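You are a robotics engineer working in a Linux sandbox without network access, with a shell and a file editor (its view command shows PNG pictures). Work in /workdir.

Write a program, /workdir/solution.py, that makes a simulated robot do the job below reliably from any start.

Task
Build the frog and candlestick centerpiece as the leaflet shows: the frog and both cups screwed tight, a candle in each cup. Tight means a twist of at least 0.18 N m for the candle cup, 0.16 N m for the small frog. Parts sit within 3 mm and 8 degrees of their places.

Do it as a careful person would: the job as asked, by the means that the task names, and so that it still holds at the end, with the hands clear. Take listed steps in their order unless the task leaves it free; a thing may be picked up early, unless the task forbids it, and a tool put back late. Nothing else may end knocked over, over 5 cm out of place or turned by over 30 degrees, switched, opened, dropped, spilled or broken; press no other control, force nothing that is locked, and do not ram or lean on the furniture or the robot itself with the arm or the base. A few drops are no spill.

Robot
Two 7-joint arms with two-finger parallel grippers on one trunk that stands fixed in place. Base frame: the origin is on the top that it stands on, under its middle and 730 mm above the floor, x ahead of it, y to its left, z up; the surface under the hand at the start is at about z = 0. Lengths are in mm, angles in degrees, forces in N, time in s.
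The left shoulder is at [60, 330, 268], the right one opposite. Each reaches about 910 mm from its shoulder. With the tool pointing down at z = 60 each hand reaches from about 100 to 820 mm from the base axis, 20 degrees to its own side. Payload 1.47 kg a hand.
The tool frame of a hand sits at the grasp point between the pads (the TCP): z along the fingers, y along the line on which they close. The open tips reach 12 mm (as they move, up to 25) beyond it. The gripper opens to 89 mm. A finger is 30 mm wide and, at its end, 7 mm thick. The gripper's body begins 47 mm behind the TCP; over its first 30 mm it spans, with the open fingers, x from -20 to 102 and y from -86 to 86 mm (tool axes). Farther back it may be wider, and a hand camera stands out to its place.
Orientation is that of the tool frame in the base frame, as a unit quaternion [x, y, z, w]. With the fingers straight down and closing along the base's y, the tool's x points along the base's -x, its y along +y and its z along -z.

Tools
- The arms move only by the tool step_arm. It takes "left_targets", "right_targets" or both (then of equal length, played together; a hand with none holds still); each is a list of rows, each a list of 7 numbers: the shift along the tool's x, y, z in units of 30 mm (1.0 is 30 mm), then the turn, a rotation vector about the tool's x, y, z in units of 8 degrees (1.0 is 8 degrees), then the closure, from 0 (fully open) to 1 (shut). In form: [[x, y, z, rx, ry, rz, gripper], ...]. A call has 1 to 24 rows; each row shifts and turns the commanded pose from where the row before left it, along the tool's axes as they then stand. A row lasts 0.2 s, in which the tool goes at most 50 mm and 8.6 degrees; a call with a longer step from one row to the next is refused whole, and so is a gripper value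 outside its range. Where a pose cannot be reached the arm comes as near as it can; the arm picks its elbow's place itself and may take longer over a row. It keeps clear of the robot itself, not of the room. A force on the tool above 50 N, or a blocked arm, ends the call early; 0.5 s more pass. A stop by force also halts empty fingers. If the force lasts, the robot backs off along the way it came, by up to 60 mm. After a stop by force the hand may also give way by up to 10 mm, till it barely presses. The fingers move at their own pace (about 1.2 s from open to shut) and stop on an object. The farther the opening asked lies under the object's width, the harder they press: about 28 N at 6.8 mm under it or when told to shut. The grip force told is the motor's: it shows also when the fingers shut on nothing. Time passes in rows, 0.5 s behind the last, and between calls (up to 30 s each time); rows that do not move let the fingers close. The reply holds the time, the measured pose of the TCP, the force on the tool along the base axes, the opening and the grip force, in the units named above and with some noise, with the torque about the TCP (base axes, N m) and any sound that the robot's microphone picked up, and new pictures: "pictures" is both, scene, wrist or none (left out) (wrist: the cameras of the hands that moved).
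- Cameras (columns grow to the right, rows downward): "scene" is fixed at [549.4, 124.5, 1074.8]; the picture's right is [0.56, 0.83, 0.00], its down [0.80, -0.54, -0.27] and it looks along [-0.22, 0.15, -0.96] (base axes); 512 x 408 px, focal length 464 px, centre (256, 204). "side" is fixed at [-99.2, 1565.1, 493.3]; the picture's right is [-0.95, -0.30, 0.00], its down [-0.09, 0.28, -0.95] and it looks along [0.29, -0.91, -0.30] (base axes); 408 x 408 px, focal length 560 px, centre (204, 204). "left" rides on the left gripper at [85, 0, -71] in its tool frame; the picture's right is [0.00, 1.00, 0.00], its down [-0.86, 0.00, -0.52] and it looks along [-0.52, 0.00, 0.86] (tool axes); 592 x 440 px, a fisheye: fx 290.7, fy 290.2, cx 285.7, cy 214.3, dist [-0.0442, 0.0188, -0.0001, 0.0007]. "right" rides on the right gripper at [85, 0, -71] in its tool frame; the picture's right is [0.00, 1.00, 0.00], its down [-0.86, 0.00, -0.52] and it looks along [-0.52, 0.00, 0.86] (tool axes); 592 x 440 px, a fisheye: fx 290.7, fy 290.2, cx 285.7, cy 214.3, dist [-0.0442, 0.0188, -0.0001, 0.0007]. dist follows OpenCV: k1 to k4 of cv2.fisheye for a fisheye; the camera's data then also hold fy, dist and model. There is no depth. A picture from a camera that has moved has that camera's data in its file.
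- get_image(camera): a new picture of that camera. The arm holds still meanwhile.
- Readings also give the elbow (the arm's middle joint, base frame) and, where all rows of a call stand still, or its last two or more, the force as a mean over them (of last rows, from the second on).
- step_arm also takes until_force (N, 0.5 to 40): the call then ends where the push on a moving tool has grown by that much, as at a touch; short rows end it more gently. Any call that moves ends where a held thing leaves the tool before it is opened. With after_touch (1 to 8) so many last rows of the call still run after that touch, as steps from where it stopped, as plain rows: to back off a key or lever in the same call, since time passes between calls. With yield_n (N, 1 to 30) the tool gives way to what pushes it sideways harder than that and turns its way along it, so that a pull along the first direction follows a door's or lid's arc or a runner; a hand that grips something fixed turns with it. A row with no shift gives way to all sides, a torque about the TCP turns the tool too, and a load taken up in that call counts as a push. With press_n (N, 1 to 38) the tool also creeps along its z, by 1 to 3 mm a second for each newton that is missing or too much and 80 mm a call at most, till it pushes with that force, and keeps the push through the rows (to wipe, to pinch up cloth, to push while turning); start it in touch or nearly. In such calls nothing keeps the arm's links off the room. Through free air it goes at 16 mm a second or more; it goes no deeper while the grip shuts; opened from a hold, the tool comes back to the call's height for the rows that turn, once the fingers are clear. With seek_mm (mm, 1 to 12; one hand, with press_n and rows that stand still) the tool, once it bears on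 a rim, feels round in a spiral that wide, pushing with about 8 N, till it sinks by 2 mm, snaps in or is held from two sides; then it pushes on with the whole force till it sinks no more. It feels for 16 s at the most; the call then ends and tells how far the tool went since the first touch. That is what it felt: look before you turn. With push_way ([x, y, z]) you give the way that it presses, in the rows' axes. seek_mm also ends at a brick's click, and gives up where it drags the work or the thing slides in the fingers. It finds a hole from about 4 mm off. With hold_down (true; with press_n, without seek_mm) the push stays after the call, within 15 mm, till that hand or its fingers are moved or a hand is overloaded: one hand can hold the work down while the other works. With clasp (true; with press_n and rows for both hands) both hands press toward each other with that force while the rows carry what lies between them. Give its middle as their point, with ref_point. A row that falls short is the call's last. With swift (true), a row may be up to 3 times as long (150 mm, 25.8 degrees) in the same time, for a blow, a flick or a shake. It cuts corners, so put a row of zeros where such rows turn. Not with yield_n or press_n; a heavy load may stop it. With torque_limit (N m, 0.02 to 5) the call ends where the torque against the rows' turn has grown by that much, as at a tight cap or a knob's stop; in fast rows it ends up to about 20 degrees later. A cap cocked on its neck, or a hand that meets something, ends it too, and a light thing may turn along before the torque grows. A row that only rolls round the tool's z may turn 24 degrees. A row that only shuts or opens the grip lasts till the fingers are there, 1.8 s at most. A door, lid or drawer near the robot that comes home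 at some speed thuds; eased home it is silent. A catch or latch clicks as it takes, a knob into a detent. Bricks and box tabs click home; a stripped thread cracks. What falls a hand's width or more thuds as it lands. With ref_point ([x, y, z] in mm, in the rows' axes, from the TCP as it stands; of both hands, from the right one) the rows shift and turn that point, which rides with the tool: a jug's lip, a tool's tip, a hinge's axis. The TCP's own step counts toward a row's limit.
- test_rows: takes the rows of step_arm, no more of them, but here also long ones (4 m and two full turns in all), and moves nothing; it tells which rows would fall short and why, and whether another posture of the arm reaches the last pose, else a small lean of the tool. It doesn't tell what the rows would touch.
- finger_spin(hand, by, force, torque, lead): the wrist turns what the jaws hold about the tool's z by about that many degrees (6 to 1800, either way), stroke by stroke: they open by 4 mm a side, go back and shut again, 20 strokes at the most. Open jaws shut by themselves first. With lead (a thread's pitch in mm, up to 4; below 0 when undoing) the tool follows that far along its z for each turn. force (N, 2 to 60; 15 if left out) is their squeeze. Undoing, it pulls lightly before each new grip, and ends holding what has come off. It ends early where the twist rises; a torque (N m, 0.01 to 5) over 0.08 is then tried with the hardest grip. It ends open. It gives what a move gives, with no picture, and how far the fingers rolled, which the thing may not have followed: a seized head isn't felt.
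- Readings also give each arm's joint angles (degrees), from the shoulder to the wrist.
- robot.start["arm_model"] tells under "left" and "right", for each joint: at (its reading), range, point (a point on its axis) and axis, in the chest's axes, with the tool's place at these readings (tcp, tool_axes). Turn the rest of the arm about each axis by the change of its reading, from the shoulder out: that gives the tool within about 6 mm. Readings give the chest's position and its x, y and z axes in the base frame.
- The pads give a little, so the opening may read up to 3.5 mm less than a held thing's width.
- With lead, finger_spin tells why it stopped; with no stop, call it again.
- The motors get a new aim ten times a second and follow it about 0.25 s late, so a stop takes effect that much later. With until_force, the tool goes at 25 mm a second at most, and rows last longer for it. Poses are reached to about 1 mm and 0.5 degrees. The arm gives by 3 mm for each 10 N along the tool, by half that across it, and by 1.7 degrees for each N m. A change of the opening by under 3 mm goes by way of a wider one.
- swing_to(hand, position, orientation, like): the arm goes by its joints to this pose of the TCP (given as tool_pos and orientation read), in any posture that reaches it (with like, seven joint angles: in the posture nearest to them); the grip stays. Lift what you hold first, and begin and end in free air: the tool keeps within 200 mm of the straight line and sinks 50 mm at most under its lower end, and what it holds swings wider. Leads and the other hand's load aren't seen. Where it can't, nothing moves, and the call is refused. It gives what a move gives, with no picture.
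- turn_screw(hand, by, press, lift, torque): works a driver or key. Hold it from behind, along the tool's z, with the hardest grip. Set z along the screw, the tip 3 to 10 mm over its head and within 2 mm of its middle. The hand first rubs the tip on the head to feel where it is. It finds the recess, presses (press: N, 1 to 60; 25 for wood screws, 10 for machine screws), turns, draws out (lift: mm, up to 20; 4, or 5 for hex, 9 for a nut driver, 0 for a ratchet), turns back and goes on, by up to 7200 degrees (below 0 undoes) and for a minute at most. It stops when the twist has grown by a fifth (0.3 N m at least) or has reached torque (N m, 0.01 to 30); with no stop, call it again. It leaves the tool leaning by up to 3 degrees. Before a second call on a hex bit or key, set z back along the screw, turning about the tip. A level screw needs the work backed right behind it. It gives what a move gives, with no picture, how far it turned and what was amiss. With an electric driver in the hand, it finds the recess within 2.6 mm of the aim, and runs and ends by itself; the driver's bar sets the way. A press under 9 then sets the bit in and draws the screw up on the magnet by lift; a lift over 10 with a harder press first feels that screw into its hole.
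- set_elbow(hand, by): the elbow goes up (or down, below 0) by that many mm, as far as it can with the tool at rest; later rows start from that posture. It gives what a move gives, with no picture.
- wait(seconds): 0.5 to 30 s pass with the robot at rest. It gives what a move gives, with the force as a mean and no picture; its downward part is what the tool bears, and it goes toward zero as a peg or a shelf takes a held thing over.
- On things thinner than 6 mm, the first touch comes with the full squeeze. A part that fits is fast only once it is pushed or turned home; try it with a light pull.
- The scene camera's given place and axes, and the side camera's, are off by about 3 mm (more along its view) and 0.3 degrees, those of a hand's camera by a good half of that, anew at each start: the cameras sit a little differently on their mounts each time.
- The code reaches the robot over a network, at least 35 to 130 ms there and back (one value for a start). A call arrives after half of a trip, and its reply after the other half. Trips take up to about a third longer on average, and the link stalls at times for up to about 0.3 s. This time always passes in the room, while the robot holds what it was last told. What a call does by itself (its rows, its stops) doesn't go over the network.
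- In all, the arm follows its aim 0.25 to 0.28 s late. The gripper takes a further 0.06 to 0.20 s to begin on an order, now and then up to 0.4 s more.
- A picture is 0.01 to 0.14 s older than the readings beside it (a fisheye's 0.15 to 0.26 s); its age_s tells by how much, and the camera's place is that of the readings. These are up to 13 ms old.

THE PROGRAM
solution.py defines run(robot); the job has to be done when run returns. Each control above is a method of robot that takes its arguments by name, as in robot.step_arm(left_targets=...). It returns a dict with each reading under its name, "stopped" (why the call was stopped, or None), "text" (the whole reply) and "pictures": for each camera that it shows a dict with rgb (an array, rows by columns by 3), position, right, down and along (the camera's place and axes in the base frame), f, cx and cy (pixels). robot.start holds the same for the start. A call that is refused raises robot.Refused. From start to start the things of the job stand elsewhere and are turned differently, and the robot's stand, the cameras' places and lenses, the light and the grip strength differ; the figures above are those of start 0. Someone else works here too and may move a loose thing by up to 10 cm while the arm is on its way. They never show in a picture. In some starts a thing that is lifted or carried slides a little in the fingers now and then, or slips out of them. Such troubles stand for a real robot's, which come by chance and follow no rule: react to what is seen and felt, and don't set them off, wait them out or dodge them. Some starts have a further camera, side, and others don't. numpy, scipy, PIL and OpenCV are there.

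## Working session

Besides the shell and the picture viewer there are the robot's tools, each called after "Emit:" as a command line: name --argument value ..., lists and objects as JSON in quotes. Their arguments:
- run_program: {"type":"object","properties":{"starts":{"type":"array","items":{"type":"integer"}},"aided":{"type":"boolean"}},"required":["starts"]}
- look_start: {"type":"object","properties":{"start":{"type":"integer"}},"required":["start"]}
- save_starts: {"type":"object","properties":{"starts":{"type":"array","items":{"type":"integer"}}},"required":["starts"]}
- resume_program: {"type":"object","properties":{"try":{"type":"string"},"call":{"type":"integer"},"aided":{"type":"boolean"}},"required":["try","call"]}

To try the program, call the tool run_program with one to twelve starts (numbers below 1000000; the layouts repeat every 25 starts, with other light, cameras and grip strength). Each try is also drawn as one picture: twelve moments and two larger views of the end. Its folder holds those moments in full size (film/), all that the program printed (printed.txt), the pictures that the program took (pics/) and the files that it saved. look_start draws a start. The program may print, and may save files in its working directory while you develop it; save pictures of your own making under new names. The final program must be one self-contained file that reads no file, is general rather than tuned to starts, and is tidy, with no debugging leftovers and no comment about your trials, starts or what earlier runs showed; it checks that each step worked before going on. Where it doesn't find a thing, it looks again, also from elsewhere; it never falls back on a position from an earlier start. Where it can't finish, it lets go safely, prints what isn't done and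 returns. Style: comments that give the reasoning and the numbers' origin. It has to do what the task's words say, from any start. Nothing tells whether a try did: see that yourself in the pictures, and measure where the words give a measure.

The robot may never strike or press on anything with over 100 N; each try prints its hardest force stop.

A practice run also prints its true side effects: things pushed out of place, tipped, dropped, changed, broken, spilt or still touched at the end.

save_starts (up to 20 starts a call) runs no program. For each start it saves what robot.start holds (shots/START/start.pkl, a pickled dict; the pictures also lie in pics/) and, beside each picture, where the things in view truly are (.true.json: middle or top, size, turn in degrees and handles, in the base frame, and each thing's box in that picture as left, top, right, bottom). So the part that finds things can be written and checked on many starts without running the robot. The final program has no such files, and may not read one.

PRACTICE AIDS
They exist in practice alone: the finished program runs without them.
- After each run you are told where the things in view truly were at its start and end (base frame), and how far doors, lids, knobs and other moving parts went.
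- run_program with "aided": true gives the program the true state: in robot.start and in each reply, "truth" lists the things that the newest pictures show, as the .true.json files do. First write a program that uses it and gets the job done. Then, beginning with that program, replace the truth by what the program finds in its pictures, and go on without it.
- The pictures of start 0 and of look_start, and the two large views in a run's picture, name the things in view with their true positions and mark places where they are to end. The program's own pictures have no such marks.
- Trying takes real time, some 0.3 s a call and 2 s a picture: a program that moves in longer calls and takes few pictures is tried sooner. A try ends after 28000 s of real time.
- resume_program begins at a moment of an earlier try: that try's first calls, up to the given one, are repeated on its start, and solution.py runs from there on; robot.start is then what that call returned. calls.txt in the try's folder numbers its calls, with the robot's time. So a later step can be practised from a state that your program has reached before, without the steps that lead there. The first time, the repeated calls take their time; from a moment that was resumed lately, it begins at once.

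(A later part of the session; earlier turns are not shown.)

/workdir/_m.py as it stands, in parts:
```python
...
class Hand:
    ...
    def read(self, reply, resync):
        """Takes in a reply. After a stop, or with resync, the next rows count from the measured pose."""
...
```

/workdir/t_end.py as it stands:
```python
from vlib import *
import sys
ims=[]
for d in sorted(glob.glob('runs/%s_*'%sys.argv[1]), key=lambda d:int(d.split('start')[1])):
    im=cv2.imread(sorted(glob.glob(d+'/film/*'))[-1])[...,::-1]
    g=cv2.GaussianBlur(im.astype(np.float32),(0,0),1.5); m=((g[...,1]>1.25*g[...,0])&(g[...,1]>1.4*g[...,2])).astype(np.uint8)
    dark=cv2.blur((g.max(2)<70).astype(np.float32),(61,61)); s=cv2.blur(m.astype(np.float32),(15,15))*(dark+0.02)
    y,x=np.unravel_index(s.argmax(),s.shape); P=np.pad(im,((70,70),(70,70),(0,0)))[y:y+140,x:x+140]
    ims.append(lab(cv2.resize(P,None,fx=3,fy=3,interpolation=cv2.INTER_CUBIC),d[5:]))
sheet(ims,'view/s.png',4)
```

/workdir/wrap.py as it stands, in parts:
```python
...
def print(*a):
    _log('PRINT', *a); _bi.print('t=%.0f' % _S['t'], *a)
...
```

View /workdir/view/s.png

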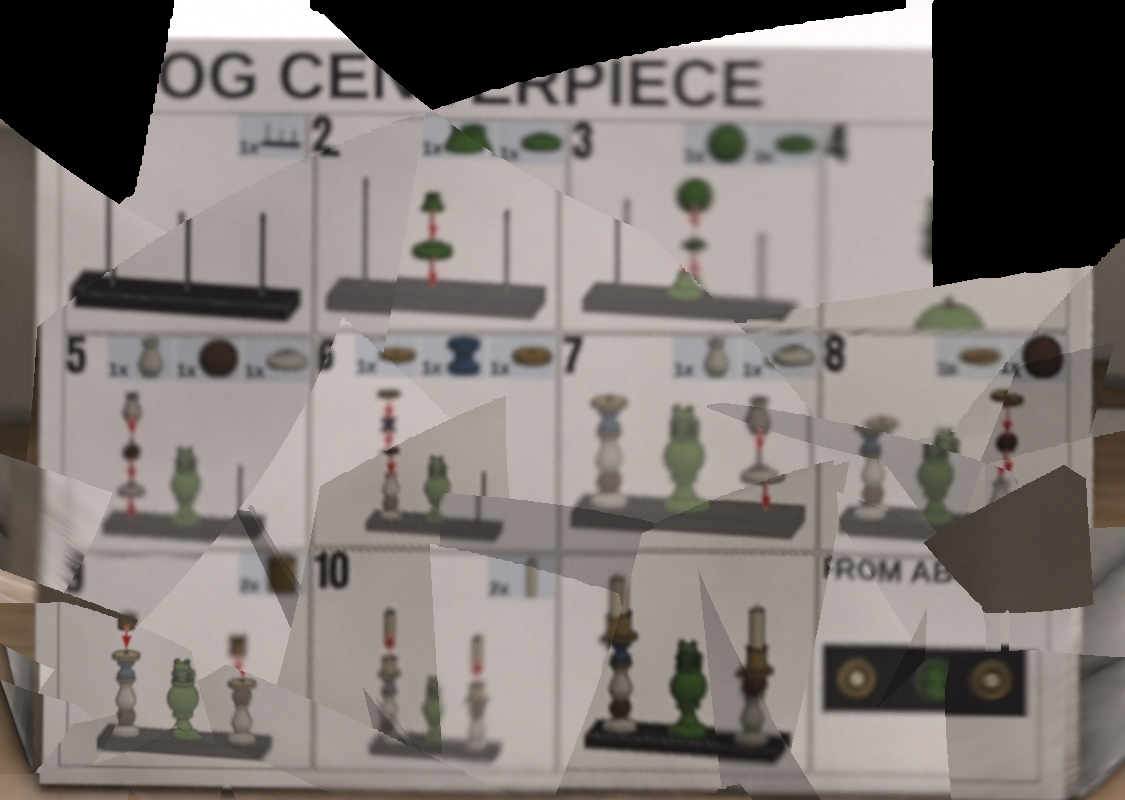

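Emit:
run_program --starts '[46,43,14,49,50,51,52,53,54,55,56,57]' --aided true

```text
start 46: the program ran to its end; ended at 1293 s after 675 calls; force stops 0; side effects: none; picture: runs/040_start46/film.png
truly, at the start (base frame, mm): three-rod base middle [350.0, 65.0, 90.0], turned -90.0 degrees; round foot middle [318.0, 434.0, 9.0], turned 167.0 degrees; ball bead middle [153.0, -256.0, 15.0], turned 16.0 degrees; vase spindle middle [491.0, 382.0, 26.0], turned -114.0 degrees; spacer ring middle [207.0, -95.0, 5.0], turned -146.0 degrees; spool spindle middle [250.0, 245.0, 15.0], turned -110.0 degrees; drip pan middle [108.0, 160.0, 6.0], turned -174.0 degrees; finial foot middle [95.0, -160.0, 9.0], turned 177.0 degrees; tapered stem middle [236.0, 178.0, 11.0], turned 39.0 degrees; finial collar middle [163.0, 324.0, 5.0], turned 105.0 degrees; finial ball middle [381.0, -278.0, 25.0], turned 174.0 degrees; round foot middle [471.0, -212.0, 9.0], turned 110.0 degrees; vase spindle middle [259.0, -25.0, 26.0], turned -117.0 degrees; ball bead middle [447.0, 94.0, 15.0], turned 132.0 degrees; drip pan middle [192.0, 103.0, 6.0], turned 28.0 degrees; short candle middle [305.0, -205.0, 44.0], turned -28.0 degrees
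truly, at the end (base frame, mm): three-rod base middle [348.0, 67.0, 90.0], turned -90.0 degrees; round foot middle [347.0, 173.0, 31.0], turned 124.0 degrees; ball bead middle [350.0, -38.0, 106.0], turned 23.0 degrees; vase spindle middle [348.0, 172.0, 95.0], turned -158.0 degrees; spacer ring middle [348.0, 172.0, 125.0], turned -105.0 degrees; spool spindle middle [348.0, 173.0, 145.0], turned -134.0 degrees; drip pan middle [349.0, -37.0, 126.0], turned -152.0 degrees; finial foot middle [348.0, 67.0, 30.0], turned -165.0 degrees; tapered stem middle [349.0, 66.0, 50.0], turned 36.0 degrees; finial collar middle [348.0, 67.0, 66.0], turned 66.0 degrees; finial ball middle [349.0, 66.0, 96.0], turned -166.0 degrees; round foot middle [350.0, -38.0, 31.0], turned 115.0 degrees; vase spindle middle [348.0, -38.0, 66.0], turned -18.0 degrees; ball bead middle [348.0, 172.0, 54.0], turned 148.0 degrees; drip pan middle [348.0, 172.0, 165.0], turned 59.0 degrees; short candle middle [348.0, 172.0, 228.0], turned 8.0 degrees
t=120 finial foot: the finial foot is not where it was
t=1292 Done.

start 43: the program ran to its end; ended at 1367 s after 732 calls; force stops 0; side effects: none; picture: runs/040_start43/film.png
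truly, at the start (base frame, mm): three-rod base middle [384.0, -380.0, 90.0], turned -71.0 degrees; round foot middle [154.0, -265.0, 9.0], turned 156.0 degrees; ball bead middle [251.0, -574.0, 15.0], turned -64.0 degrees; vase spindle middle [312.0, 37.0, 26.0], turned 43.0 degrees; spacer ring middle [214.0, -119.0, 5.0], turned 113.0 degrees; spool spindle middle [185.0, -35.0, 15.0], turned -7.0 degrees; drip pan middle [94.0, -592.0, 6.0], turned 33.0 degrees; finial foot middle [98.0, -434.0, 9.0], turned -99.0 degrees; tapered stem middle [455.0, -133.0, 11.0], turned 64.0 degrees; finial collar middle [115.0, -66.0, 5.0], turned 124.0 degrees; finial ball middle [500.0, -674.0, 25.0], turned -22.0 degrees; round foot middle [352.0, -639.0, 9.0], turned 53.0 degrees; vase spindle middle [389.0, -730.0, 26.0], turned -121.0 degrees; ball bead middle [249.0, -514.0, 15.0], turned 178.0 degrees; drip pan middle [5.0, -645.0, 6.0], turned 17.0 degrees; short candle middle [186.0, -657.0, 44.0], turned 142.0 degrees
truly, at the end (base frame, mm): three-rod base middle [381.0, -378.0, 90.0], turned -71.0 degrees; round foot middle [415.0, -478.0, 31.0], turned 99.0 degrees; ball bead middle [347.0, -279.0, 54.0], turned 1.0 degrees; vase spindle middle [348.0, -279.0, 95.0], turned 2.0 degrees; spacer ring middle [348.0, -280.0, 125.0], turned 68.0 degrees; spool spindle middle [348.0, -279.0, 145.0], turned -65.0 degrees; drip pan middle [415.0, -477.0, 126.0], turned 93.0 degrees; finial foot middle [381.0, -379.0, 30.0], turned -38.0 degrees; tapered stem middle [381.0, -378.0, 50.0], turned 25.0 degrees; finial collar middle [382.0, -379.0, 66.0], turned 116.0 degrees; finial ball middle [381.0, -378.0, 96.0], turned 6.0 degrees; round foot middle [347.0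, -280.0, 31.0], turned 108.0 degrees; vase spindle middle [415.0, -478.0, 66.0], turned -154.0 degrees; ball bead middle [415.0, -478.0, 106.0], turned -161.0 degrees; drip pan middle [347.0, -279.0, 165.0], turned 127.0 degrees; short candle middle [416.0, -477.0, 189.0], turned -171.0 degrees
t=294 frog: the frog does not sit right in the grip
t=809 vase spindle: something is in the way above the rod
t=916 candle cup: something has been moved
t=1366 Done.

start 14: the program ran to its end; ended at 1318 s after 660 calls; force stops 0; side effects: none; picture: runs/040_start14/film.png
truly, at the start (base frame, mm): three-rod base middle [361.0, 68.0, 90.0], turned -80.0 degrees; round foot middle [517.0, 393.0, 9.0], turned -154.0 degrees; ball bead middle [452.0, -133.0, 15.0], turned 67.0 degrees; vase spindle middle [222.0, 347.0, 26.0], turned 104.0 degrees; spacer ring middle [186.0, 275.0, 5.0], turned 64.0 degrees; spool spindle middle [406.0, 266.0, 15.0], turned 172.0 degrees; drip pan middle [180.0, -148.0, 6.0], turned -56.0 degrees; finial foot middle [186.0, -34.0, 9.0], turned 2.0 degrees; tapered stem middle [177.0, 185.0, 11.0], turned 73.0 degrees; finial collar middle [428.0, 342.0, 5.0], turned -47.0 degrees; finial ball middle [541.0, -367.0, 25.0], turned 105.0 degrees; round foot middle [81.0, -207.0, 9.0], turned -22.0 degrees; vase spindle middle [543.0, -208.0, 26.0], turned -132.0 degrees; ball bead middle [329.0, -155.0, 15.0], turned -15.0 degrees; drip pan middle [232.0, -249.0, 6.0], turned 42.0 degrees; short candle middle [372.0, -207.0, 44.0], turned -14.0 degrees
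truly, at the end (base frame, mm): three-rod base middle [358.0, 70.0, 90.0], turned -80.0 degrees; round foot middle [339.0, 173.0, 31.0], turned 112.0 degrees; ball bead middle [340.0, 173.0, 54.0], turned 93.0 degrees; vase spindle middle [377.0, -33.0, 66.0], turned 56.0 degrees; spacer ring middle [339.0, 172.0, 125.0], turned 71.0 degrees; spool spindle middle [339.0, 173.0, 145.0], turned 153.0 degrees; drip pan middle [339.0, 173.0, 165.0], turned -9.0 degrees; finial foot middle [358.0, 70.0, 30.0], turned -10.0 degrees; tapered stem middle [358.0, 70.0, 50.0], turned 80.0 degrees; finial collar middle [359.0, 69.0, 66.0], turned -90.0 degrees; finial ball middle [359.0, 70.0, 96.0], turned 163.0 degrees; round foot middle [378.0, -33.0, 31.0], turned -46.0 degrees; vase spindle middle [340.0, 173.0, 95.0], turned -70.0 degrees; ball bead middle [377.0, -34.0, 106.0], turned 17.0 degrees; drip pan middle [378.0, -33.0, 126.0], turned 59.0 degrees; short candle middle [377.0, -33.0, 189.0], turned 8.0 degrees
t=301 frog: the frog does not sit right in the grip
t=580 vase spindle: the vase spindle is not where it was
t=1318 Done.

start 49: the program ran to its end; ended at 1368 s after 689 calls; force stops 0; side effects: none; picture: runs/040_start49/film.png
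truly, at the start (base frame, mm): three-rod base middle [309.0, 69.0, 90.0], turned -86.0 degrees; round foot middle [468.0, 328.0, 9.0], turned 165.0 degrees; ball bead middle [386.0, -351.0, 15.0], turned 153.0 degrees; vase spindle middle [87.0, 90.0, 26.0], turned 56.0 degrees; spacer ring middle [409.0, 4.0, 5.0], turned -128.0 degrees; spool spindle middle [365.0, 329.0, 15.0], turned 33.0 degrees; drip pan middle [284.0, -274.0, 6.0], turned 3.0 degrees; finial foot middle [265.0, -170.0, 9.0], turned 29.0 degrees; tapered stem middle [201.0, 241.0, 11.0], turned -2.0 degrees; finial collar middle [134.0, 403.0, 5.0], turned 89.0 degrees; finial ball middle [429.0, -201.0, 25.0], turned -82.0 degrees; round foot middle [355.0, -235.0, 9.0], turned -7.0 degrees; vase spindle middle [361.0, -157.0, 26.0], turned 80.0 degrees; ball bead middle [125.0, 257.0, 15.0], turned 94.0 degrees; drip pan middle [43.0, 228.0, 6.0], turned -152.0 degrees; short candle middle [147.0, -250.0, 44.0], turned -7.0 degrees
truly, at the end (base frame, mm): three-rod base middle [305.0, 81.0, 90.0], turned -86.0 degrees; round foot middle [313.0, -24.0, 31.0], turned 43.0 degrees; ball bead middle [298.0, 185.0, 54.0], turned -139.0 degrees; vase spindle middle [313.0, -24.0, 66.0], turned 63.0 degrees; spacer ring middle [299.0, 185.0, 125.0], turned -106.0 degrees; spool spindle middle [298.0, 185.0, 145.0], turned 1.0 degrees; drip pan middle [298.0, 185.0, 165.0], turned 41.0 degrees; finial foot middle [305.0, 81.0, 30.0], turned 51.0 degrees; tapered stem middle [306.0, 81.0, 50.0], turned -40.0 degrees; finial collar middle [306.0, 81.0, 66.0], turned -1.0 degrees; finial ball middle [305.0, 81.0, 96.0], turned -93.0 degrees; round foot middle [298.0, 185.0, 31.0], turned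 24.0 degrees; vase spindle middle [297.0, 186.0, 95.0], turned 119.0 degrees; ball bead middle [313.0, -25.0, 106.0], turned 88.0 degrees; drip pan middle [312.0, -24.0, 126.0], turned -108.0 degrees; short candle middle [313.0, -24.0, 189.0], turned 1.0 degrees
t=1210 candle: the candle is not where it was
t=1288 candle: the candle is not where it was
t=1368 Done.

start 50: the program ran to its end; ended at 1360 s after 723 calls; force stops 0; side effects: none; picture: runs/040_start50/film.png
truly, at the start (base frame, mm): three-rod base middle [345.0, 381.0, 90.0], turned -89.0 degrees; round foot middle [486.0, 611.0, 9.0], turned -21.0 degrees; ball bead middle [254.0, 52.0, 15.0], turned -145.0 degrees; vase spindle middle [97.0, 730.0, 26.0], turned -47.0 degrees; spacer ring middle [376.0, 181.0, 5.0], turned 165.0 degrees; spool spindle middle [265.0, 661.0, 15.0], turned 180.0 degrees; drip pan middle [458.0, -47.0, 6.0], turned -61.0 degrees; finial foot middle [155.0, 126.0, 9.0], turned 28.0 degrees; tapered stem middle [226.0, 479.0, 11.0], turned 47.0 degrees; finial collar middle [391.0, 592.0, 5.0], turned 175.0 degrees; finial ball middle [460.0, 238.0, 25.0], turned 100.0 degrees; round foot middle [356.0, -6.0, 9.0], turned -115.0 degrees; vase spindle middle [256.0, 144.0, 26.0], turned -159.0 degrees; ball bead middle [465.0, 419.0, 15.0], turned 72.0 degrees; drip pan middle [127.0, -19.0, 6.0], turned 166.0 degrees; short candle middle [397.0, 74.0, 44.0], turned -28.0 degrees
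truly, at the end (base frame, mm): three-rod base middle [340.0, 383.0, 90.0], turned -90.0 degrees; round foot middle [340.0, 489.0, 31.0], turned -32.0 degrees; ball bead middle [340.0, 489.0, 54.0], turned -57.0 degrees; vase spindle middle [341.0, 278.0, 66.0], turned -140.0 degrees; spacer ring middle [340.0, 489.0, 125.0], turned -140.0 degrees; spool spindle middle [340.0, 488.0, 145.0], turned 151.0 degrees; drip pan middle [340.0, 487.0, 165.0], turned 11.0 degrees; finial foot middle [340.0, 383.0, 30.0], turned 154.0 degrees; tapered stem middle [340.0, 383.0, 50.0], turned 20.0 degrees; finial collar middle [341.0, 383.0, 66.0], turned 156.0 degrees; finial ball middle [341.0, 384.0, 96.0], turned 123.0 degrees; round foot middle [340.0, 279.0, 31.0], turned -87.0 degrees; vase spindle middle [340.0, 488.0, 95.0], turned -87.0 degrees; ball bead middle [340.0, 278.0, 106.0], turned 39.0 degrees; drip pan middle [341.0, 277.0, 126.0], turned -176.0 degrees; short candle middle [341.0, 278.0, 189.0], turned -1.0 degrees
t=114 finial foot: the finial foot is not between the fingers
t=123 finial foot: the finial foot is not where it was
t=337 frog: the frog does not sit right in the grip
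t=1360 Done.

start 51: the program ran to its end; ended at 1283 s after 703 calls; force stops 0; side effects: none; picture: runs/040_start51/film.png
truly, at the start (base frame, mm): three-rod base middle [321.0, -129.0, 90.0], turned 90.0 degrees; round foot middle [143.0, 113.0, 9.0], turned 4.0 degrees; ball bead middle [213.0, -72.0, 15.0], turned -166.0 degrees; vase spindle middle [290.0, 151.0, 26.0], turned -145.0 degrees; spacer ring middle [85.0, -116.0, 5.0], turned 85.0 degrees; spool spindle middle [355.0, 124.0, 15.0], turned 122.0 degrees; drip pan middle [261.0, -383.0, 6.0], turned 54.0 degrees; finial foot middle [439.0, -217.0, 9.0], turned 108.0 degrees; tapered stem middle [203.0, 34.0, 11.0], turned -68.0 degrees; finial collar middle [370.0, 227.0, 5.0], turned 79.0 degrees; finial ball middle [219.0, -488.0, 25.0], turned -118.0 degrees; round foot middle [78.0, -548.0, 9.0], turned 23.0 degrees; vase spindle middle [395.0, -531.0, 26.0], turned -175.0 degrees; ball bead middle [280.0, 284.0, 15.0], turned -84.0 degrees; drip pan middle [413.0, -296.0, 6.0], turned 98.0 degrees; short candle middle [156.0, -277.0, 44.0], turned 11.0 degrees
truly, at the end (base frame, mm): three-rod base middle [321.0, -129.0, 90.0], turned 90.0 degrees; round foot middle [320.0, -234.0, 31.0], turned 10.0 degrees; ball bead middle [321.0, -24.0, 106.0], turned -175.0 degrees; vase spindle middle [321.0, -234.0, 95.0], turned -167.0 degrees; spacer ring middle [320.0, -235.0, 125.0], turned 57.0 degrees; spool spindle middle [320.0, -234.0, 145.0], turned 91.0 degrees; drip pan middle [321.0, -25.0, 126.0], turned 118.0 degrees; finial foot middle [320.0, -128.0, 30.0], turned 131.0 degrees; tapered stem middle [321.0, -129.0, 50.0], turned -94.0 degrees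; finial collar middle [320.0, -129.0, 66.0], turned 38.0 degrees; finial ball middle [321.0, -130.0, 96.0], turned -36.0 degrees; round foot middle [320.0, -24.0, 31.0], turned 155.0 degrees; vase spindle middle [320.0, -24.0, 66.0], turned -100.0 degrees; ball bead middle [320.0, -234.0, 54.0], turned -150.0 degrees; drip pan middle [320.0, -234.0, 165.0], turned 94.0 degrees; short candle middle [320.0, -234.0, 228.0], turned -8.0 degrees
t=152 tapered stem: the tapered stem is not between the fingers
t=171 tapered stem: the tapered stem is not where it was
t=1283 Done.

start 52: the program ran to its end; ended at 1396 s after 727 calls; force stops 0; side effects: none; picture: runs/040_start52/film.png
truly, at the start (base frame, mm): three-rod base middle [346.0, 8.0, 90.0], turned -94.0 degrees; round foot middle [248.0, 291.0, 9.0], turned 36.0 degrees; ball bead middle [480.0, -278.0, 15.0], turned 70.0 degrees; vase spindle middle [250.0, 36.0, 26.0], turned -129.0 degrees; spacer ring middle [213.0, -279.0, 5.0], turned 22.0 degrees; spool spindle middle [412.0, 253.0, 15.0], turned -87.0 degrees; drip pan middle [525.0, -345.0, 6.0], turned 92.0 degrees; finial foot middle [133.0, -402.0, 9.0], turned 97.0 degrees; tapered stem middle [171.0, 94.0, 11.0], turned 5.0 degrees; finial collar middle [37.0, 128.0, 5.0], turned -15.0 degrees; finial ball middle [392.0, -231.0, 25.0], turned -154.0 degrees; round foot middle [192.0, -177.0, 9.0], turned -119.0 degrees; vase spindle middle [302.0, -268.0, 26.0], turned -35.0 degrees; ball bead middle [470.0, 239.0, 15.0], turned 142.0 degrees; drip pan middle [103.0, 53.0, 6.0], turned 14.0 degrees; short candle middle [215.0, -399.0, 44.0], turned 61.0 degrees
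truly, at the end (base frame, mm): three-rod base middle [343.0, 9.0, 90.0], turned -94.0 degrees; round foot middle [335.0, -96.0, 31.0], turned 39.0 degrees; ball bead middle [336.0, -95.0, 106.0], turned 115.0 degrees; vase spindle middle [336.0, -96.0, 66.0], turned 163.0 degrees; spacer ring middle [351.0, 113.0, 125.0], turned 61.0 degrees; spool spindle middle [351.0, 113.0, 145.0], turned -90.0 degrees; drip pan middle [351.0, 114.0, 165.0], turned 150.0 degrees; finial foot middle [343.0, 9.0, 30.0], turned 174.0 degrees; tapered stem middle [343.0, 9.0, 50.0], turned -18.0 degrees; finial collar middle [344.0, 9.0, 66.0], turned 61.0 degrees; finial ball middle [343.0, 8.0, 96.0], turned -94.0 degrees; round foot middle [350.0, 114.0, 31.0], turned -152.0 degrees; vase spindle middle [351.0, 113.0, 95.0], turned -3.0 degrees; ball bead middle [350.0, 113.0, 54.0], turned 115.0 degrees; drip pan middle [336.0, -95.0, 126.0], turned -30.0 degrees; short candle middle [350.0, 113.0, 228.0], turned 142.0 degrees
t=238 finial ball: the finial ball is not where it was
t=382 frog: the frog does not sit right in the grip
t=578 round foot: out of reach
t=1396 Done.

start 53: the program ran to its end; ended at 1224 s after 679 calls; force stops 0; side effects: none; picture: runs/040_start53/film.png
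truly, at the start (base frame, mm): three-rod base middle [343.0, -231.0, 90.0], turned -90.0 degrees; round foot middle [243.0, 161.0, 9.0], turned -36.0 degrees; ball bead middle [117.0, -225.0, 15.0], turned 76.0 degrees; vase spindle middle [388.0, 56.0, 26.0], turned -1.0 degrees; spacer ring middle [222.0, -361.0, 5.0], turned 127.0 degrees; spool spindle middle [433.0, -124.0, 15.0], turned 61.0 degrees; drip pan middle [581.0, -502.0, 6.0], turned -85.0 degrees; finial foot middle [136.0, -431.0, 9.0], turned 50.0 degrees; tapered stem middle [614.0, 53.0, 11.0], turned -10.0 degrees; finial collar middle [200.0, -170.0, 5.0], turned 118.0 degrees; finial ball middle [413.0, -509.0, 25.0], turned -1.0 degrees; round foot middle [404.0, -607.0, 9.0], turned -57.0 degrees; vase spindle middle [342.0, -484.0, 26.0], turned 174.0 degrees; ball bead middle [309.0, -34.0, 15.0], turned 99.0 degrees; drip pan middle [120.0, -56.0, 6.0], turned -153.0 degrees; short candle middle [522.0, -549.0, 44.0], turned -102.0 degrees
truly, at the end (base frame, mm): three-rod base middle [344.0, -231.0, 90.0], turned -90.0 degrees; round foot middle [342.0, -126.0, 31.0], turned -65.0 degrees; ball bead middle [345.0, -336.0, 106.0], turned 14.0 degrees; vase spindle middle [344.0, -126.0, 95.0], turned -21.0 degrees; spacer ring middle [343.0, -126.0, 125.0], turned 174.0 degrees; spool spindle middle [344.0, -126.0, 145.0], turned -11.0 degrees; drip pan middle [343.0, -126.0, 165.0], turned 40.0 degrees; finial foot middle [344.0, -232.0, 30.0], turned 119.0 degrees; tapered stem middle [345.0, -231.0, 50.0], turned -83.0 degrees; finial collar middle [344.0, -231.0, 66.0], turned 89.0 degrees; finial ball middle [343.0, -232.0, 96.0], turned 46.0 degrees; round foot middle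 [344.0, -337.0, 31.0], turned -37.0 degrees; vase spindle middle [344.0, -336.0, 66.0], turned -141.0 degrees; ball bead middle [343.0, -126.0, 54.0], turned 69.0 degrees; drip pan middle [345.0, -336.0, 126.0], turned -162.0 degrees; short candle middle [343.0, -126.0, 228.0], turned -41.0 degrees
t=603 the spool spindle has slipped
t=1224 Done.

start 54: the program ran to its end; ended at 1230 s after 670 calls; force stops 0; side effects: none; picture: runs/040_start54/film.png
truly, at the start (base frame, mm): three-rod base middle [334.0, -336.0, 90.0], turned -89.0 degrees; round foot middle [130.0, -5.0, 9.0], turned 34.0 degrees; ball bead middle [215.0, -627.0, 15.0], turned -162.0 degrees; vase spindle middle [451.0, -380.0, 26.0], turned -111.0 degrees; spacer ring middle [235.0, -328.0, 5.0], turned -92.0 degrees; spool spindle middle [430.0, -178.0, 15.0], turned -25.0 degrees; drip pan middle [440.0, -722.0, 6.0], turned -178.0 degrees; finial foot middle [118.0, -554.0, 9.0], turned 174.0 degrees; tapered stem middle [330.0, 67.0, 11.0], turned 144.0 degrees; finial collar middle [216.0, 9.0, 5.0], turned -143.0 degrees; finial ball middle [116.0, -439.0, 25.0], turned -158.0 degrees; round foot middle [200.0, -540.0, 9.0], turned -59.0 degrees; vase spindle middle [425.0, -271.0, 26.0], turned -120.0 degrees; ball bead middle [391.0, -55.0, 15.0], turned 107.0 degrees; drip pan middle [209.0, -151.0, 6.0], turned 43.0 degrees; short candle middle [409.0, -569.0, 44.0], turned -60.0 degrees
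truly, at the end (base frame, mm): three-rod base middle [333.0, -335.0, 90.0], turned -90.0 degrees; round foot middle [334.0, -440.0, 31.0], turned -12.0 degrees; ball bead middle [333.0, -230.0, 54.0], turned -77.0 degrees; vase spindle middle [334.0, -440.0, 66.0], turned -102.0 degrees; spacer ring middle [333.0, -230.0, 125.0], turned -23.0 degrees; spool spindle middle [333.0, -230.0, 145.0], turned -29.0 degrees; drip pan middle [334.0, -441.0, 126.0], turned -154.0 degrees; finial foot middle [333.0, -336.0, 30.0], turned -111.0 degrees; tapered stem middle [334.0, -335.0, 50.0], turned 85.0 degrees; finial collar middle [334.0, -335.0, 66.0], turned 149.0 degrees; finial ball middle [334.0, -335.0, 96.0], turned -96.0 degrees; round foot middle [333.0, -230.0, 31.0], turned 13.0 degrees; vase spindle middle [333.0, -230.0, 95.0], turned -94.0 degrees; ball bead middle [333.0, -440.0, 106.0], turned 46.0 degrees; drip pan middle [333.0, -230.0, 165.0], turned 12.0 degrees; short candle middle [333.0, -230.0, 228.0], turned -6.0 degrees
t=1230 Done.

start 55: the program ran to its end; ended at 1418 s after 710 calls; force stops 0; side effects: none; picture: runs/040_start55/film.png
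truly, at the start (base frame, mm): three-rod base middle [361.0, 49.0, 90.0], turned -87.0 degrees; round foot middle [457.0, 410.0, 9.0], turned -6.0 degrees; ball bead middle [142.0, 157.0, 15.0], turned -102.0 degrees; vase spindle middle [256.0, 276.0, 26.0], turned -144.0 degrees; spacer ring middle [283.0, 402.0, 5.0], turned 180.0 degrees; spool spindle middle [355.0, 322.0, 15.0], turned -26.0 degrees; drip pan middle [56.0, -95.0, 6.0], turned 129.0 degrees; finial foot middle [118.0, -199.0, 9.0], turned 86.0 degrees; tapered stem middle [459.0, 243.0, 11.0], turned 15.0 degrees; finial collar middle [185.0, 283.0, 5.0], turned 157.0 degrees; finial ball middle [412.0, -254.0, 25.0], turned 149.0 degrees; round foot middle [575.0, -372.0, 9.0], turned -22.0 degrees; vase spindle middle [252.0, -201.0, 26.0], turned 121.0 degrees; ball bead middle [465.0, 14.0, 15.0], turned -132.0 degrees; drip pan middle [224.0, 61.0, 6.0], turned -23.0 degrees; short candle middle [320.0, -137.0, 44.0], turned 45.0 degrees
truly, at the end (base frame, mm): three-rod base middle [359.0, 43.0, 90.0], turned -87.0 degrees; round foot middle [365.0, -62.0, 31.0], turned -61.0 degrees; ball bead middle [365.0, -61.0, 106.0], turned -89.0 degrees; vase spindle middle [363.0, -62.0, 66.0], turned -145.0 degrees; spacer ring middle [353.0, 149.0, 125.0], turned 131.0 degrees; spool spindle middle [354.0, 148.0, 145.0], turned -61.0 degrees; drip pan middle [364.0, -61.0, 126.0], turned 123.0 degrees; finial foot middle [359.0, 44.0, 30.0], turned 70.0 degrees; tapered stem middle [359.0, 43.0, 50.0], turned 16.0 degrees; finial collar middle [358.0, 43.0, 66.0], turned 146.0 degrees; finial ball middle [358.0, 44.0, 96.0], turned 165.0 degrees; round foot middle [352.0, 148.0, 31.0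], turned 63.0 degrees; vase spindle middle [353.0, 148.0, 95.0], turned 167.0 degrees; ball bead middle [352.0, 149.0, 54.0], turned -104.0 degrees; drip pan middle [354.0, 149.0, 165.0], turned 4.0 degrees; short candle middle [364.0, -61.0, 189.0], turned 53.0 degrees
t=344 frog: the frog does not sit right in the grip
t=372 frog: the frog does not sit right in the grip
t=1418 Done.

start 56: the program ran to its end; ended at 1342 s after 735 calls; force stops 0; side effects: none; picture: runs/040_start56/film.png
truly, at the start (base frame, mm): three-rod base middle [338.0, -423.0, 90.0], turned -90.0 degrees; round foot middle [465.0, -67.0, 9.0], turned -19.0 degrees; ball bead middle [508.0, -716.0, 15.0], turned 127.0 degrees; vase spindle middle [446.0, -209.0, 26.0], turned -130.0 degrees; spacer ring middle [254.0, -111.0, 5.0], turned 124.0 degrees; spool spindle middle [355.0, -146.0, 15.0], turned 43.0 degrees; drip pan middle [327.0, -707.0, 6.0], turned -38.0 degrees; finial foot middle [232.0, -800.0, 9.0], turned 4.0 degrees; tapered stem middle [105.0, -201.0, 11.0], turned -43.0 degrees; finial collar middle [240.0, -327.0, 5.0], turned -84.0 degrees; finial ball middle [75.0, -800.0, 25.0], turned -117.0 degrees; round foot middle [79.0, -590.0, 9.0], turned 51.0 degrees; vase spindle middle [448.0, -524.0, 26.0], turned -4.0 degrees; ball bead middle [69.0, -114.0, 15.0], turned 57.0 degrees; drip pan middle [231.0, -558.0, 6.0], turned -11.0 degrees; short candle middle [364.0, -632.0, 44.0], turned -106.0 degrees
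truly, at the end (base frame, mm): three-rod base middle [337.0, -420.0, 90.0], turned -90.0 degrees; round foot middle [337.0, -525.0, 31.0], turned -95.0 degrees; ball bead middle [336.0, -315.0, 54.0], turned 177.0 degrees; vase spindle middle [336.0, -314.0, 95.0], turned -145.0 degrees; spacer ring middle [336.0, -316.0, 125.0], turned 80.0 degrees; spool spindle middle [337.0, -314.0, 145.0], turned 14.0 degrees; drip pan middle [337.0, -525.0, 126.0], turned -19.0 degrees; finial foot middle [337.0, -420.0, 30.0], turned 61.0 degrees; tapered stem middle [337.0, -420.0, 50.0], turned -133.0 degrees; finial collar middle [338.0, -420.0, 66.0], turned -154.0 degrees; finial ball middle [337.0, -420.0, 96.0], turned -48.0 degrees; round foot middle [337.0, -315.0, 31.0], turned 134.0 degrees; vase spindle middle [337.0, -525.0, 66.0], turned 27.0 degrees; ball bead middle [337.0, -525.0, 106.0], turned -25.0 degrees; drip pan middle [336.0, -315.0, 165.0], turned 44.0 degrees; short candle middle [337.0, -525.0, 189.0], turned -96.0 degrees
t=286 frog: the frog does not sit right in the grip
t=1342 Done.

start 57: the program ran to its end; ended at 1257 s after 675 calls; force stops 0; side effects: none; picture: runs/040_start57/film.png
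truly, at the start (base frame, mm): three-rod base middle [350.0, 253.0, 90.0], turned -89.0 degrees; round foot middle [133.0, 493.0, 9.0], turned 165.0 degrees; ball bead middle [278.0, -22.0, 15.0], turned 103.0 degrees; vase spindle middle [464.0, 529.0, 26.0], turned -112.0 degrees; spacer ring middle [477.0, 337.0, 5.0], turned 63.0 degrees; spool spindle middle [137.0, 613.0, 15.0], turned -98.0 degrees; drip pan middle [508.0, -62.0, 6.0], turned -127.0 degrees; finial foot middle [193.0, 29.0, 9.0], turned -134.0 degrees; tapered stem middle [252.0, 370.0, 11.0], turned 146.0 degrees; finial collar middle [479.0, 424.0, 5.0], turned 54.0 degrees; finial ball middle [365.0, 40.0, 25.0], turned -107.0 degrees; round foot middle [97.0, -33.0, 9.0], turned -47.0 degrees; vase spindle middle [484.0, 183.0, 26.0], turned -177.0 degrees; ball bead middle [184.0, 254.0, 15.0], turned -60.0 degrees; drip pan middle [273.0, 516.0, 6.0], turned 113.0 degrees; short candle middle [74.0, -107.0, 44.0], turned -153.0 degrees
truly, at the end (base frame, mm): three-rod base middle [347.0, 256.0, 90.0], turned -89.0 degrees; round foot middle [345.0, 361.0, 31.0], turned 108.0 degrees; ball bead middle [345.0, 361.0, 54.0], turned -147.0 degrees; vase spindle middle [344.0, 362.0, 95.0], turned -136.0 degrees; spacer ring middle [344.0, 360.0, 125.0], turned 107.0 degrees; spool spindle middle [344.0, 361.0, 145.0], turned -167.0 degrees; drip pan middle [344.0, 360.0, 165.0], turned -79.0 degrees; finial foot middle [347.0, 256.0, 30.0], turned -141.0 degrees; tapered stem middle [347.0, 255.0, 50.0], turned 108.0 degrees; finial collar middle [347.0, 256.0, 66.0], turned -3.0 degrees; finial ball middle [347.0, 256.0, 96.0], turned -78.0 degrees; round foot middle [349.0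, 151.0, 31.0], turned -79.0 degrees; vase spindle middle [349.0, 150.0, 66.0], turned -65.0 degrees; ball bead middle [349.0, 151.0, 106.0], turned -61.0 degrees; drip pan middle [349.0, 150.0, 126.0], turned 41.0 degrees; short candle middle [344.0, 361.0, 228.0], turned -97.0 degrees
t=498 ball bead: stopped in row 9 (left hand): the held thing left the tool; the commanded pose is now the measured one
t=499 the ball bead has slipped
t=1257 Done.
```

```bash
cd /workdir && cp -r src old/src_040 && grep -c "leant on" runs/040*/log.txt | tr '\n' ' '; echo; python3 - <<'EOF'
import re,glob
for f in sorted(glob.glob('runs/040_start*/log.txt')):
    L=open(f).read().split('\n'); out=[]
    for l in L:
        if '>> screw' in l: out.append(' | '+l.split('[')[1][:4])
        m=re.search(r'torque=([\d.]+).*rolled: ([-\d.]+)',l)
        if m: out.append('%.2f:%s%s'%(float(m.group(1)),m.group(2)[:-2],'!' if 'torque asked' in l else '?' if 'stopped' in l else ''))
        m=re.search(r'= resists \w+ ([\d.]+) -> (\w)',l)
        if m: out.append(m.group(1)[1:]+m.group(2))
    print(f[9:16],' '.join(out))
EOF
python3 t_end.py 040
```

```text
runs/040_start14/log.txt:0 runs/040_start43/log.txt:0 runs/040_start46/log.txt:0 runs/040_start49/log.txt:0 runs/040_start50/log.txt:0 runs/040_start51/log.txt:0 runs/040_start52/log.txt:0 runs/040_start53/log.txt:0 runs/040_start54/log.txt:0 runs/040_start55/log.txt:0 runs/040_start56/log.txt:0 runs/040_start57/log.txt:0 
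start14  | frog 0.24:930 0.24:309! .11T .19T  | cand 0.20:940 0.20:310! .13T .22T  | cand 0.21:930 0.21:309! .13T .22T
start43  | frog 0.24:980 0.24:232! .11T .19T  | cand 0.27:640 0.27:618! .13T .22T  | cand 0.27:930 0.27:319! .13T .22T
start46  | frog 0.22:940 0.22:275! .11T .19T  | cand 0.18:990 0.18:233! .13T .22T  | cand 0.19:940 0.19:299! .13T .22T
start49  | frog 0.24:940 0.24:310! .11T .19T  | cand 0.27:1000 0.27:258! .13T .22T  | cand 0.27:940 0.27:284! .13T .22T
start50  | frog 0.24:980 0.24:258! .11T .19T  | cand 0.27:990 0.27:258! .13T .22T  | cand 0.27:990 0.27:258! .13T .22T
start51  | frog 0.23:970 0.23:259! .11T .19T  | cand 0.19:980 0.19:260! .13T .22T  | cand 0.19:930 0.19:310! .13T .22T
start52  | frog 0.24:930 0.24:311! .11T .19T  | cand 0.27:970 0.27:285! .13T .22T  | cand 0.27:940 0.27:299! .13T .22T
start53  | frog 0.24:980 0.24:258! .11T .19T  | cand 0.27:980 0.27:258! .13T .22T  | cand 0.26:990 0.26:232! .13T .22T
start54  | frog 0.24:990 0.24:232! .11T .19T  | cand 0.25:980 0.25:259! .13T .22T  | cand 0.25:990 0.25:233! .13T .22T
start55  | frog 0.24:940 0.24:300! .11T .19F .19T  | cand 0.27:990 0.27:259! .13T .22T  | cand 0.27:940 0.27:284! .13T .22T
start56  | frog 0.24:990 0.24:259! .11T .19T  | cand 0.21:1000 0.21:258! .13T .22F .22F .22T  | cand 0.21:980 0.21:266! .13T .22T
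start57  | frog 0.24:990 0.24:248! .11T .19T  | cand 0.19:1000 0.19:233! .13T .22T  | cand 0.19:980 0.19:233! .13T .22T
```

View /workdir/view/s.png

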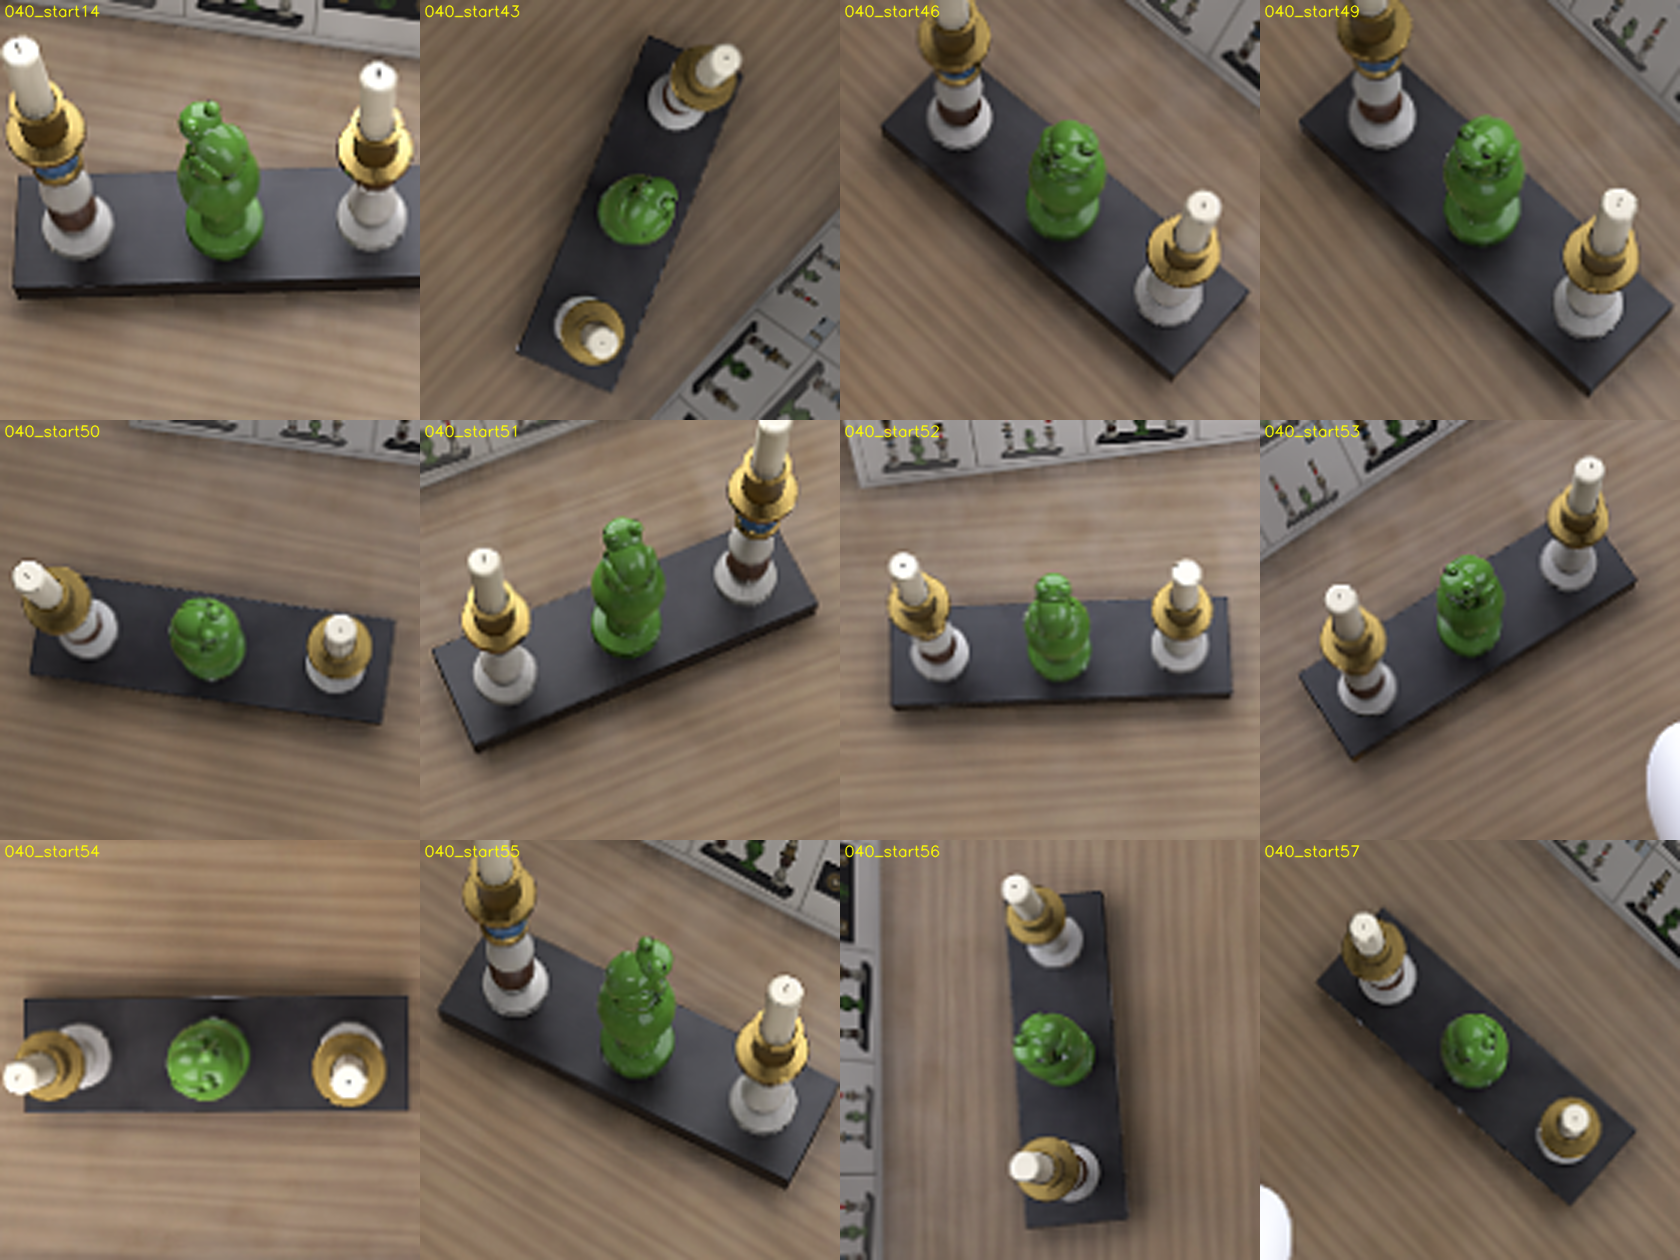

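```bash
cd /workdir && python3 - <<'EOF'
import re,glob
for f in sorted(glob.glob('runs/040_start*/log.txt')):
    L=open(f).read().split('\n'); out=[]
    for i,l in enumerate(L):
        m=re.search(r'n=20 torque_limit=([\d.]+)',l)
        if m and float(m.group(1))>0.15:
            b=re.search(r' T(-?[\d.]+) op [\d.]+ ([\d.]+)',L[i-1]); row=re.search(r'stopped in row (\d+)',l)
            out.append('%s:base%s,row%s'%(m.group(1)[:4],b.group(1),row.group(1) if row else '-'))
    print(f[9:16],b.group(2),' '.join(out))
EOF
grep -n "PRINT" -B7 runs/040_start52/log.txt | grep -A8 -B8 "out of reach" | cut -c1-260 | tail -12; grep -n "in the way above" -B8 runs/040_start43/log.txt | cut -c1-240
```

```text
start14 21.9 0.19:base0.11,row2 0.21:base-0.01,row3 0.21:base0.04,row3
start43 28.2 0.19:base-0.03,row2 0.21:base0.02,row2 0.21:base-0.04,row3
start46 20.4 0.19:base0.05,row3 0.21:base0.02,row3 0.21:base0.00,row4
start49 28.1 0.19:base0.00,row3 0.21:base0.02,row3 0.21:base0.05,row3
start50 28.2 0.19:base-0.05,row3 0.21:base-0.02,row2 0.21:base-0.04,row3
start51 19.8 0.19:base0.00,row3 0.21:base-0.02,row5 0.21:base0.01,row3
start52 27.6 0.19:base-0.02,row3 0.21:base0.04,row3 0.21:base-0.05,row3
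start53 27.7 0.19:base-0.07,row3 0.21:base0.02,row3 0.21:base0.03,row2
start54 25.7 0.19:base0.01,row3 0.21:base-0.10,row3 0.21:base-0.06,row3
start55 28.1 0.19:base-0.20,row- 0.19:base-0.05,row3 0.21:base0.01,row3 0.21:base0.00,row2
start56 22.3 0.19:base-0.06,row3 0.21:base0.03,row- 0.21:base-0.01,row- 0.21:base0.03,row15 0.21:base-0.07,row6
start57 20.2 0.19:base-0.02,row3 0.21:base0.02,row18 0.21:base-0.05,row7
306- 276  575.7     l step n=11 [ 192.9 -178.   268.7] F [-0.3  1.4  0.3] T-0.02 op 63.6 0.0 q [38  6] 
307- 277  576.8     l step n=7 [ 191.9 -179.7  231.9] F [-0.6  0.   0.3] T-0.03 op 63.6 0.1 q [38  6] ['left hand out of reach, approached as far as the arm can: row 2 (row 2: the arm would meet the other arm; short by 35.0 mm and 0.0 degrees)']
308- 278  577.6     l step n=1 [ 189.6 -177.7  270.5] F [-0.1  0.3 -0.1] T-0.02 op 63.6 0.1 q [38  6] 
309: 278  577.6 PRINT round foot: out of reach
--
877- 722 1384.4     r step n=1 [347.7 108.6 251.4] F [-0.7 -1.2  0.2] T0.02 op 35.3 0.1 q [28  6] 
878- 723 1386.4     r step n=7 [346.3 107.8 333.3] F [-0.9 -0.6 -0.7] T-0.01 op 35.3 0.0 q [28  6] 
879- 725 1387.8     r step n=2 [346.2 108.5 332.8] F [-0.5  0.2 -0.2] T0.02 op 35.3 0.1 q [28  3] 
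880- 725 1387.8   = shows (pic128) candle tall -> True
881- 725 1387.8   = track pic128 True Base([343.5   7.8] 86.25) 0.68 ['three-rod base [343.0, 9.0, 90.0] yaw -94.0 tilt 0']
882- 726 1394.3     r step n=24 [ 147.9 -712.7  337.1] F [ 0.2 -0.8  0.3] T-0.01 op 35.3 0.0 q [-35  14] 
883- 727 1395.5     r step n=2 [  57.3 -709.2  337.4] F [-0.5 -0.1  0. ] T0.02 op 35.3 0.2 q [-38  18] 
571- 478  802.4     r step n=6 [ 414.7 -477.9  267.4] F [-0.2 -0.7 -0.2] T0.02 op 34.5 27.7 q [-18   5] 
572- 479  803.6     r step n=3 [ 414.4 -480.   226.3] F [-0.6 -0.7  0. ] T-0.01 op 34.5 27.6 q [-19   5] 
573- 480  803.6   SLID pic89 [ 0.5  0.  28.2] [ 0.5  0.  23.8]
574- 480  803.6   TRUE in hand vase spindle [ 0.1 -0.2  4.5] tilt 0
575- 480  803.6   = track pic89 True Base([ 382.4 -379.4] 109.07) 0.69 ['three-rod base [382.0, -379.0, 90.0] yaw -71.0 tilt 0']
576- 481  807.2     r step n=2 until_force=3 [ 414.4 -480.9  168.4] F [-1.9 -0.3  3. ] T0.01 op 34.5 27.8 q [-20   4] ["stopped in row 2 (right hand): the force on the tool changed by as much as was asked; the commanded pose now lies on the
577- 482  808.4     r step n=3 [ 417.2 -480.   228.8] F [0.6 0.4 0.7] T-0.02 op 34.5 28.2 q [-18   5] 
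578- 483  809.3     r step n=1 [ 419.5 -478.5  269.5] F [-0.1  0.2 -0.2] T0.00 op 34.5 28.3 q [-18   5] 
579: 483  809.3 PRINT vase spindle: something is in the way above the rod
```

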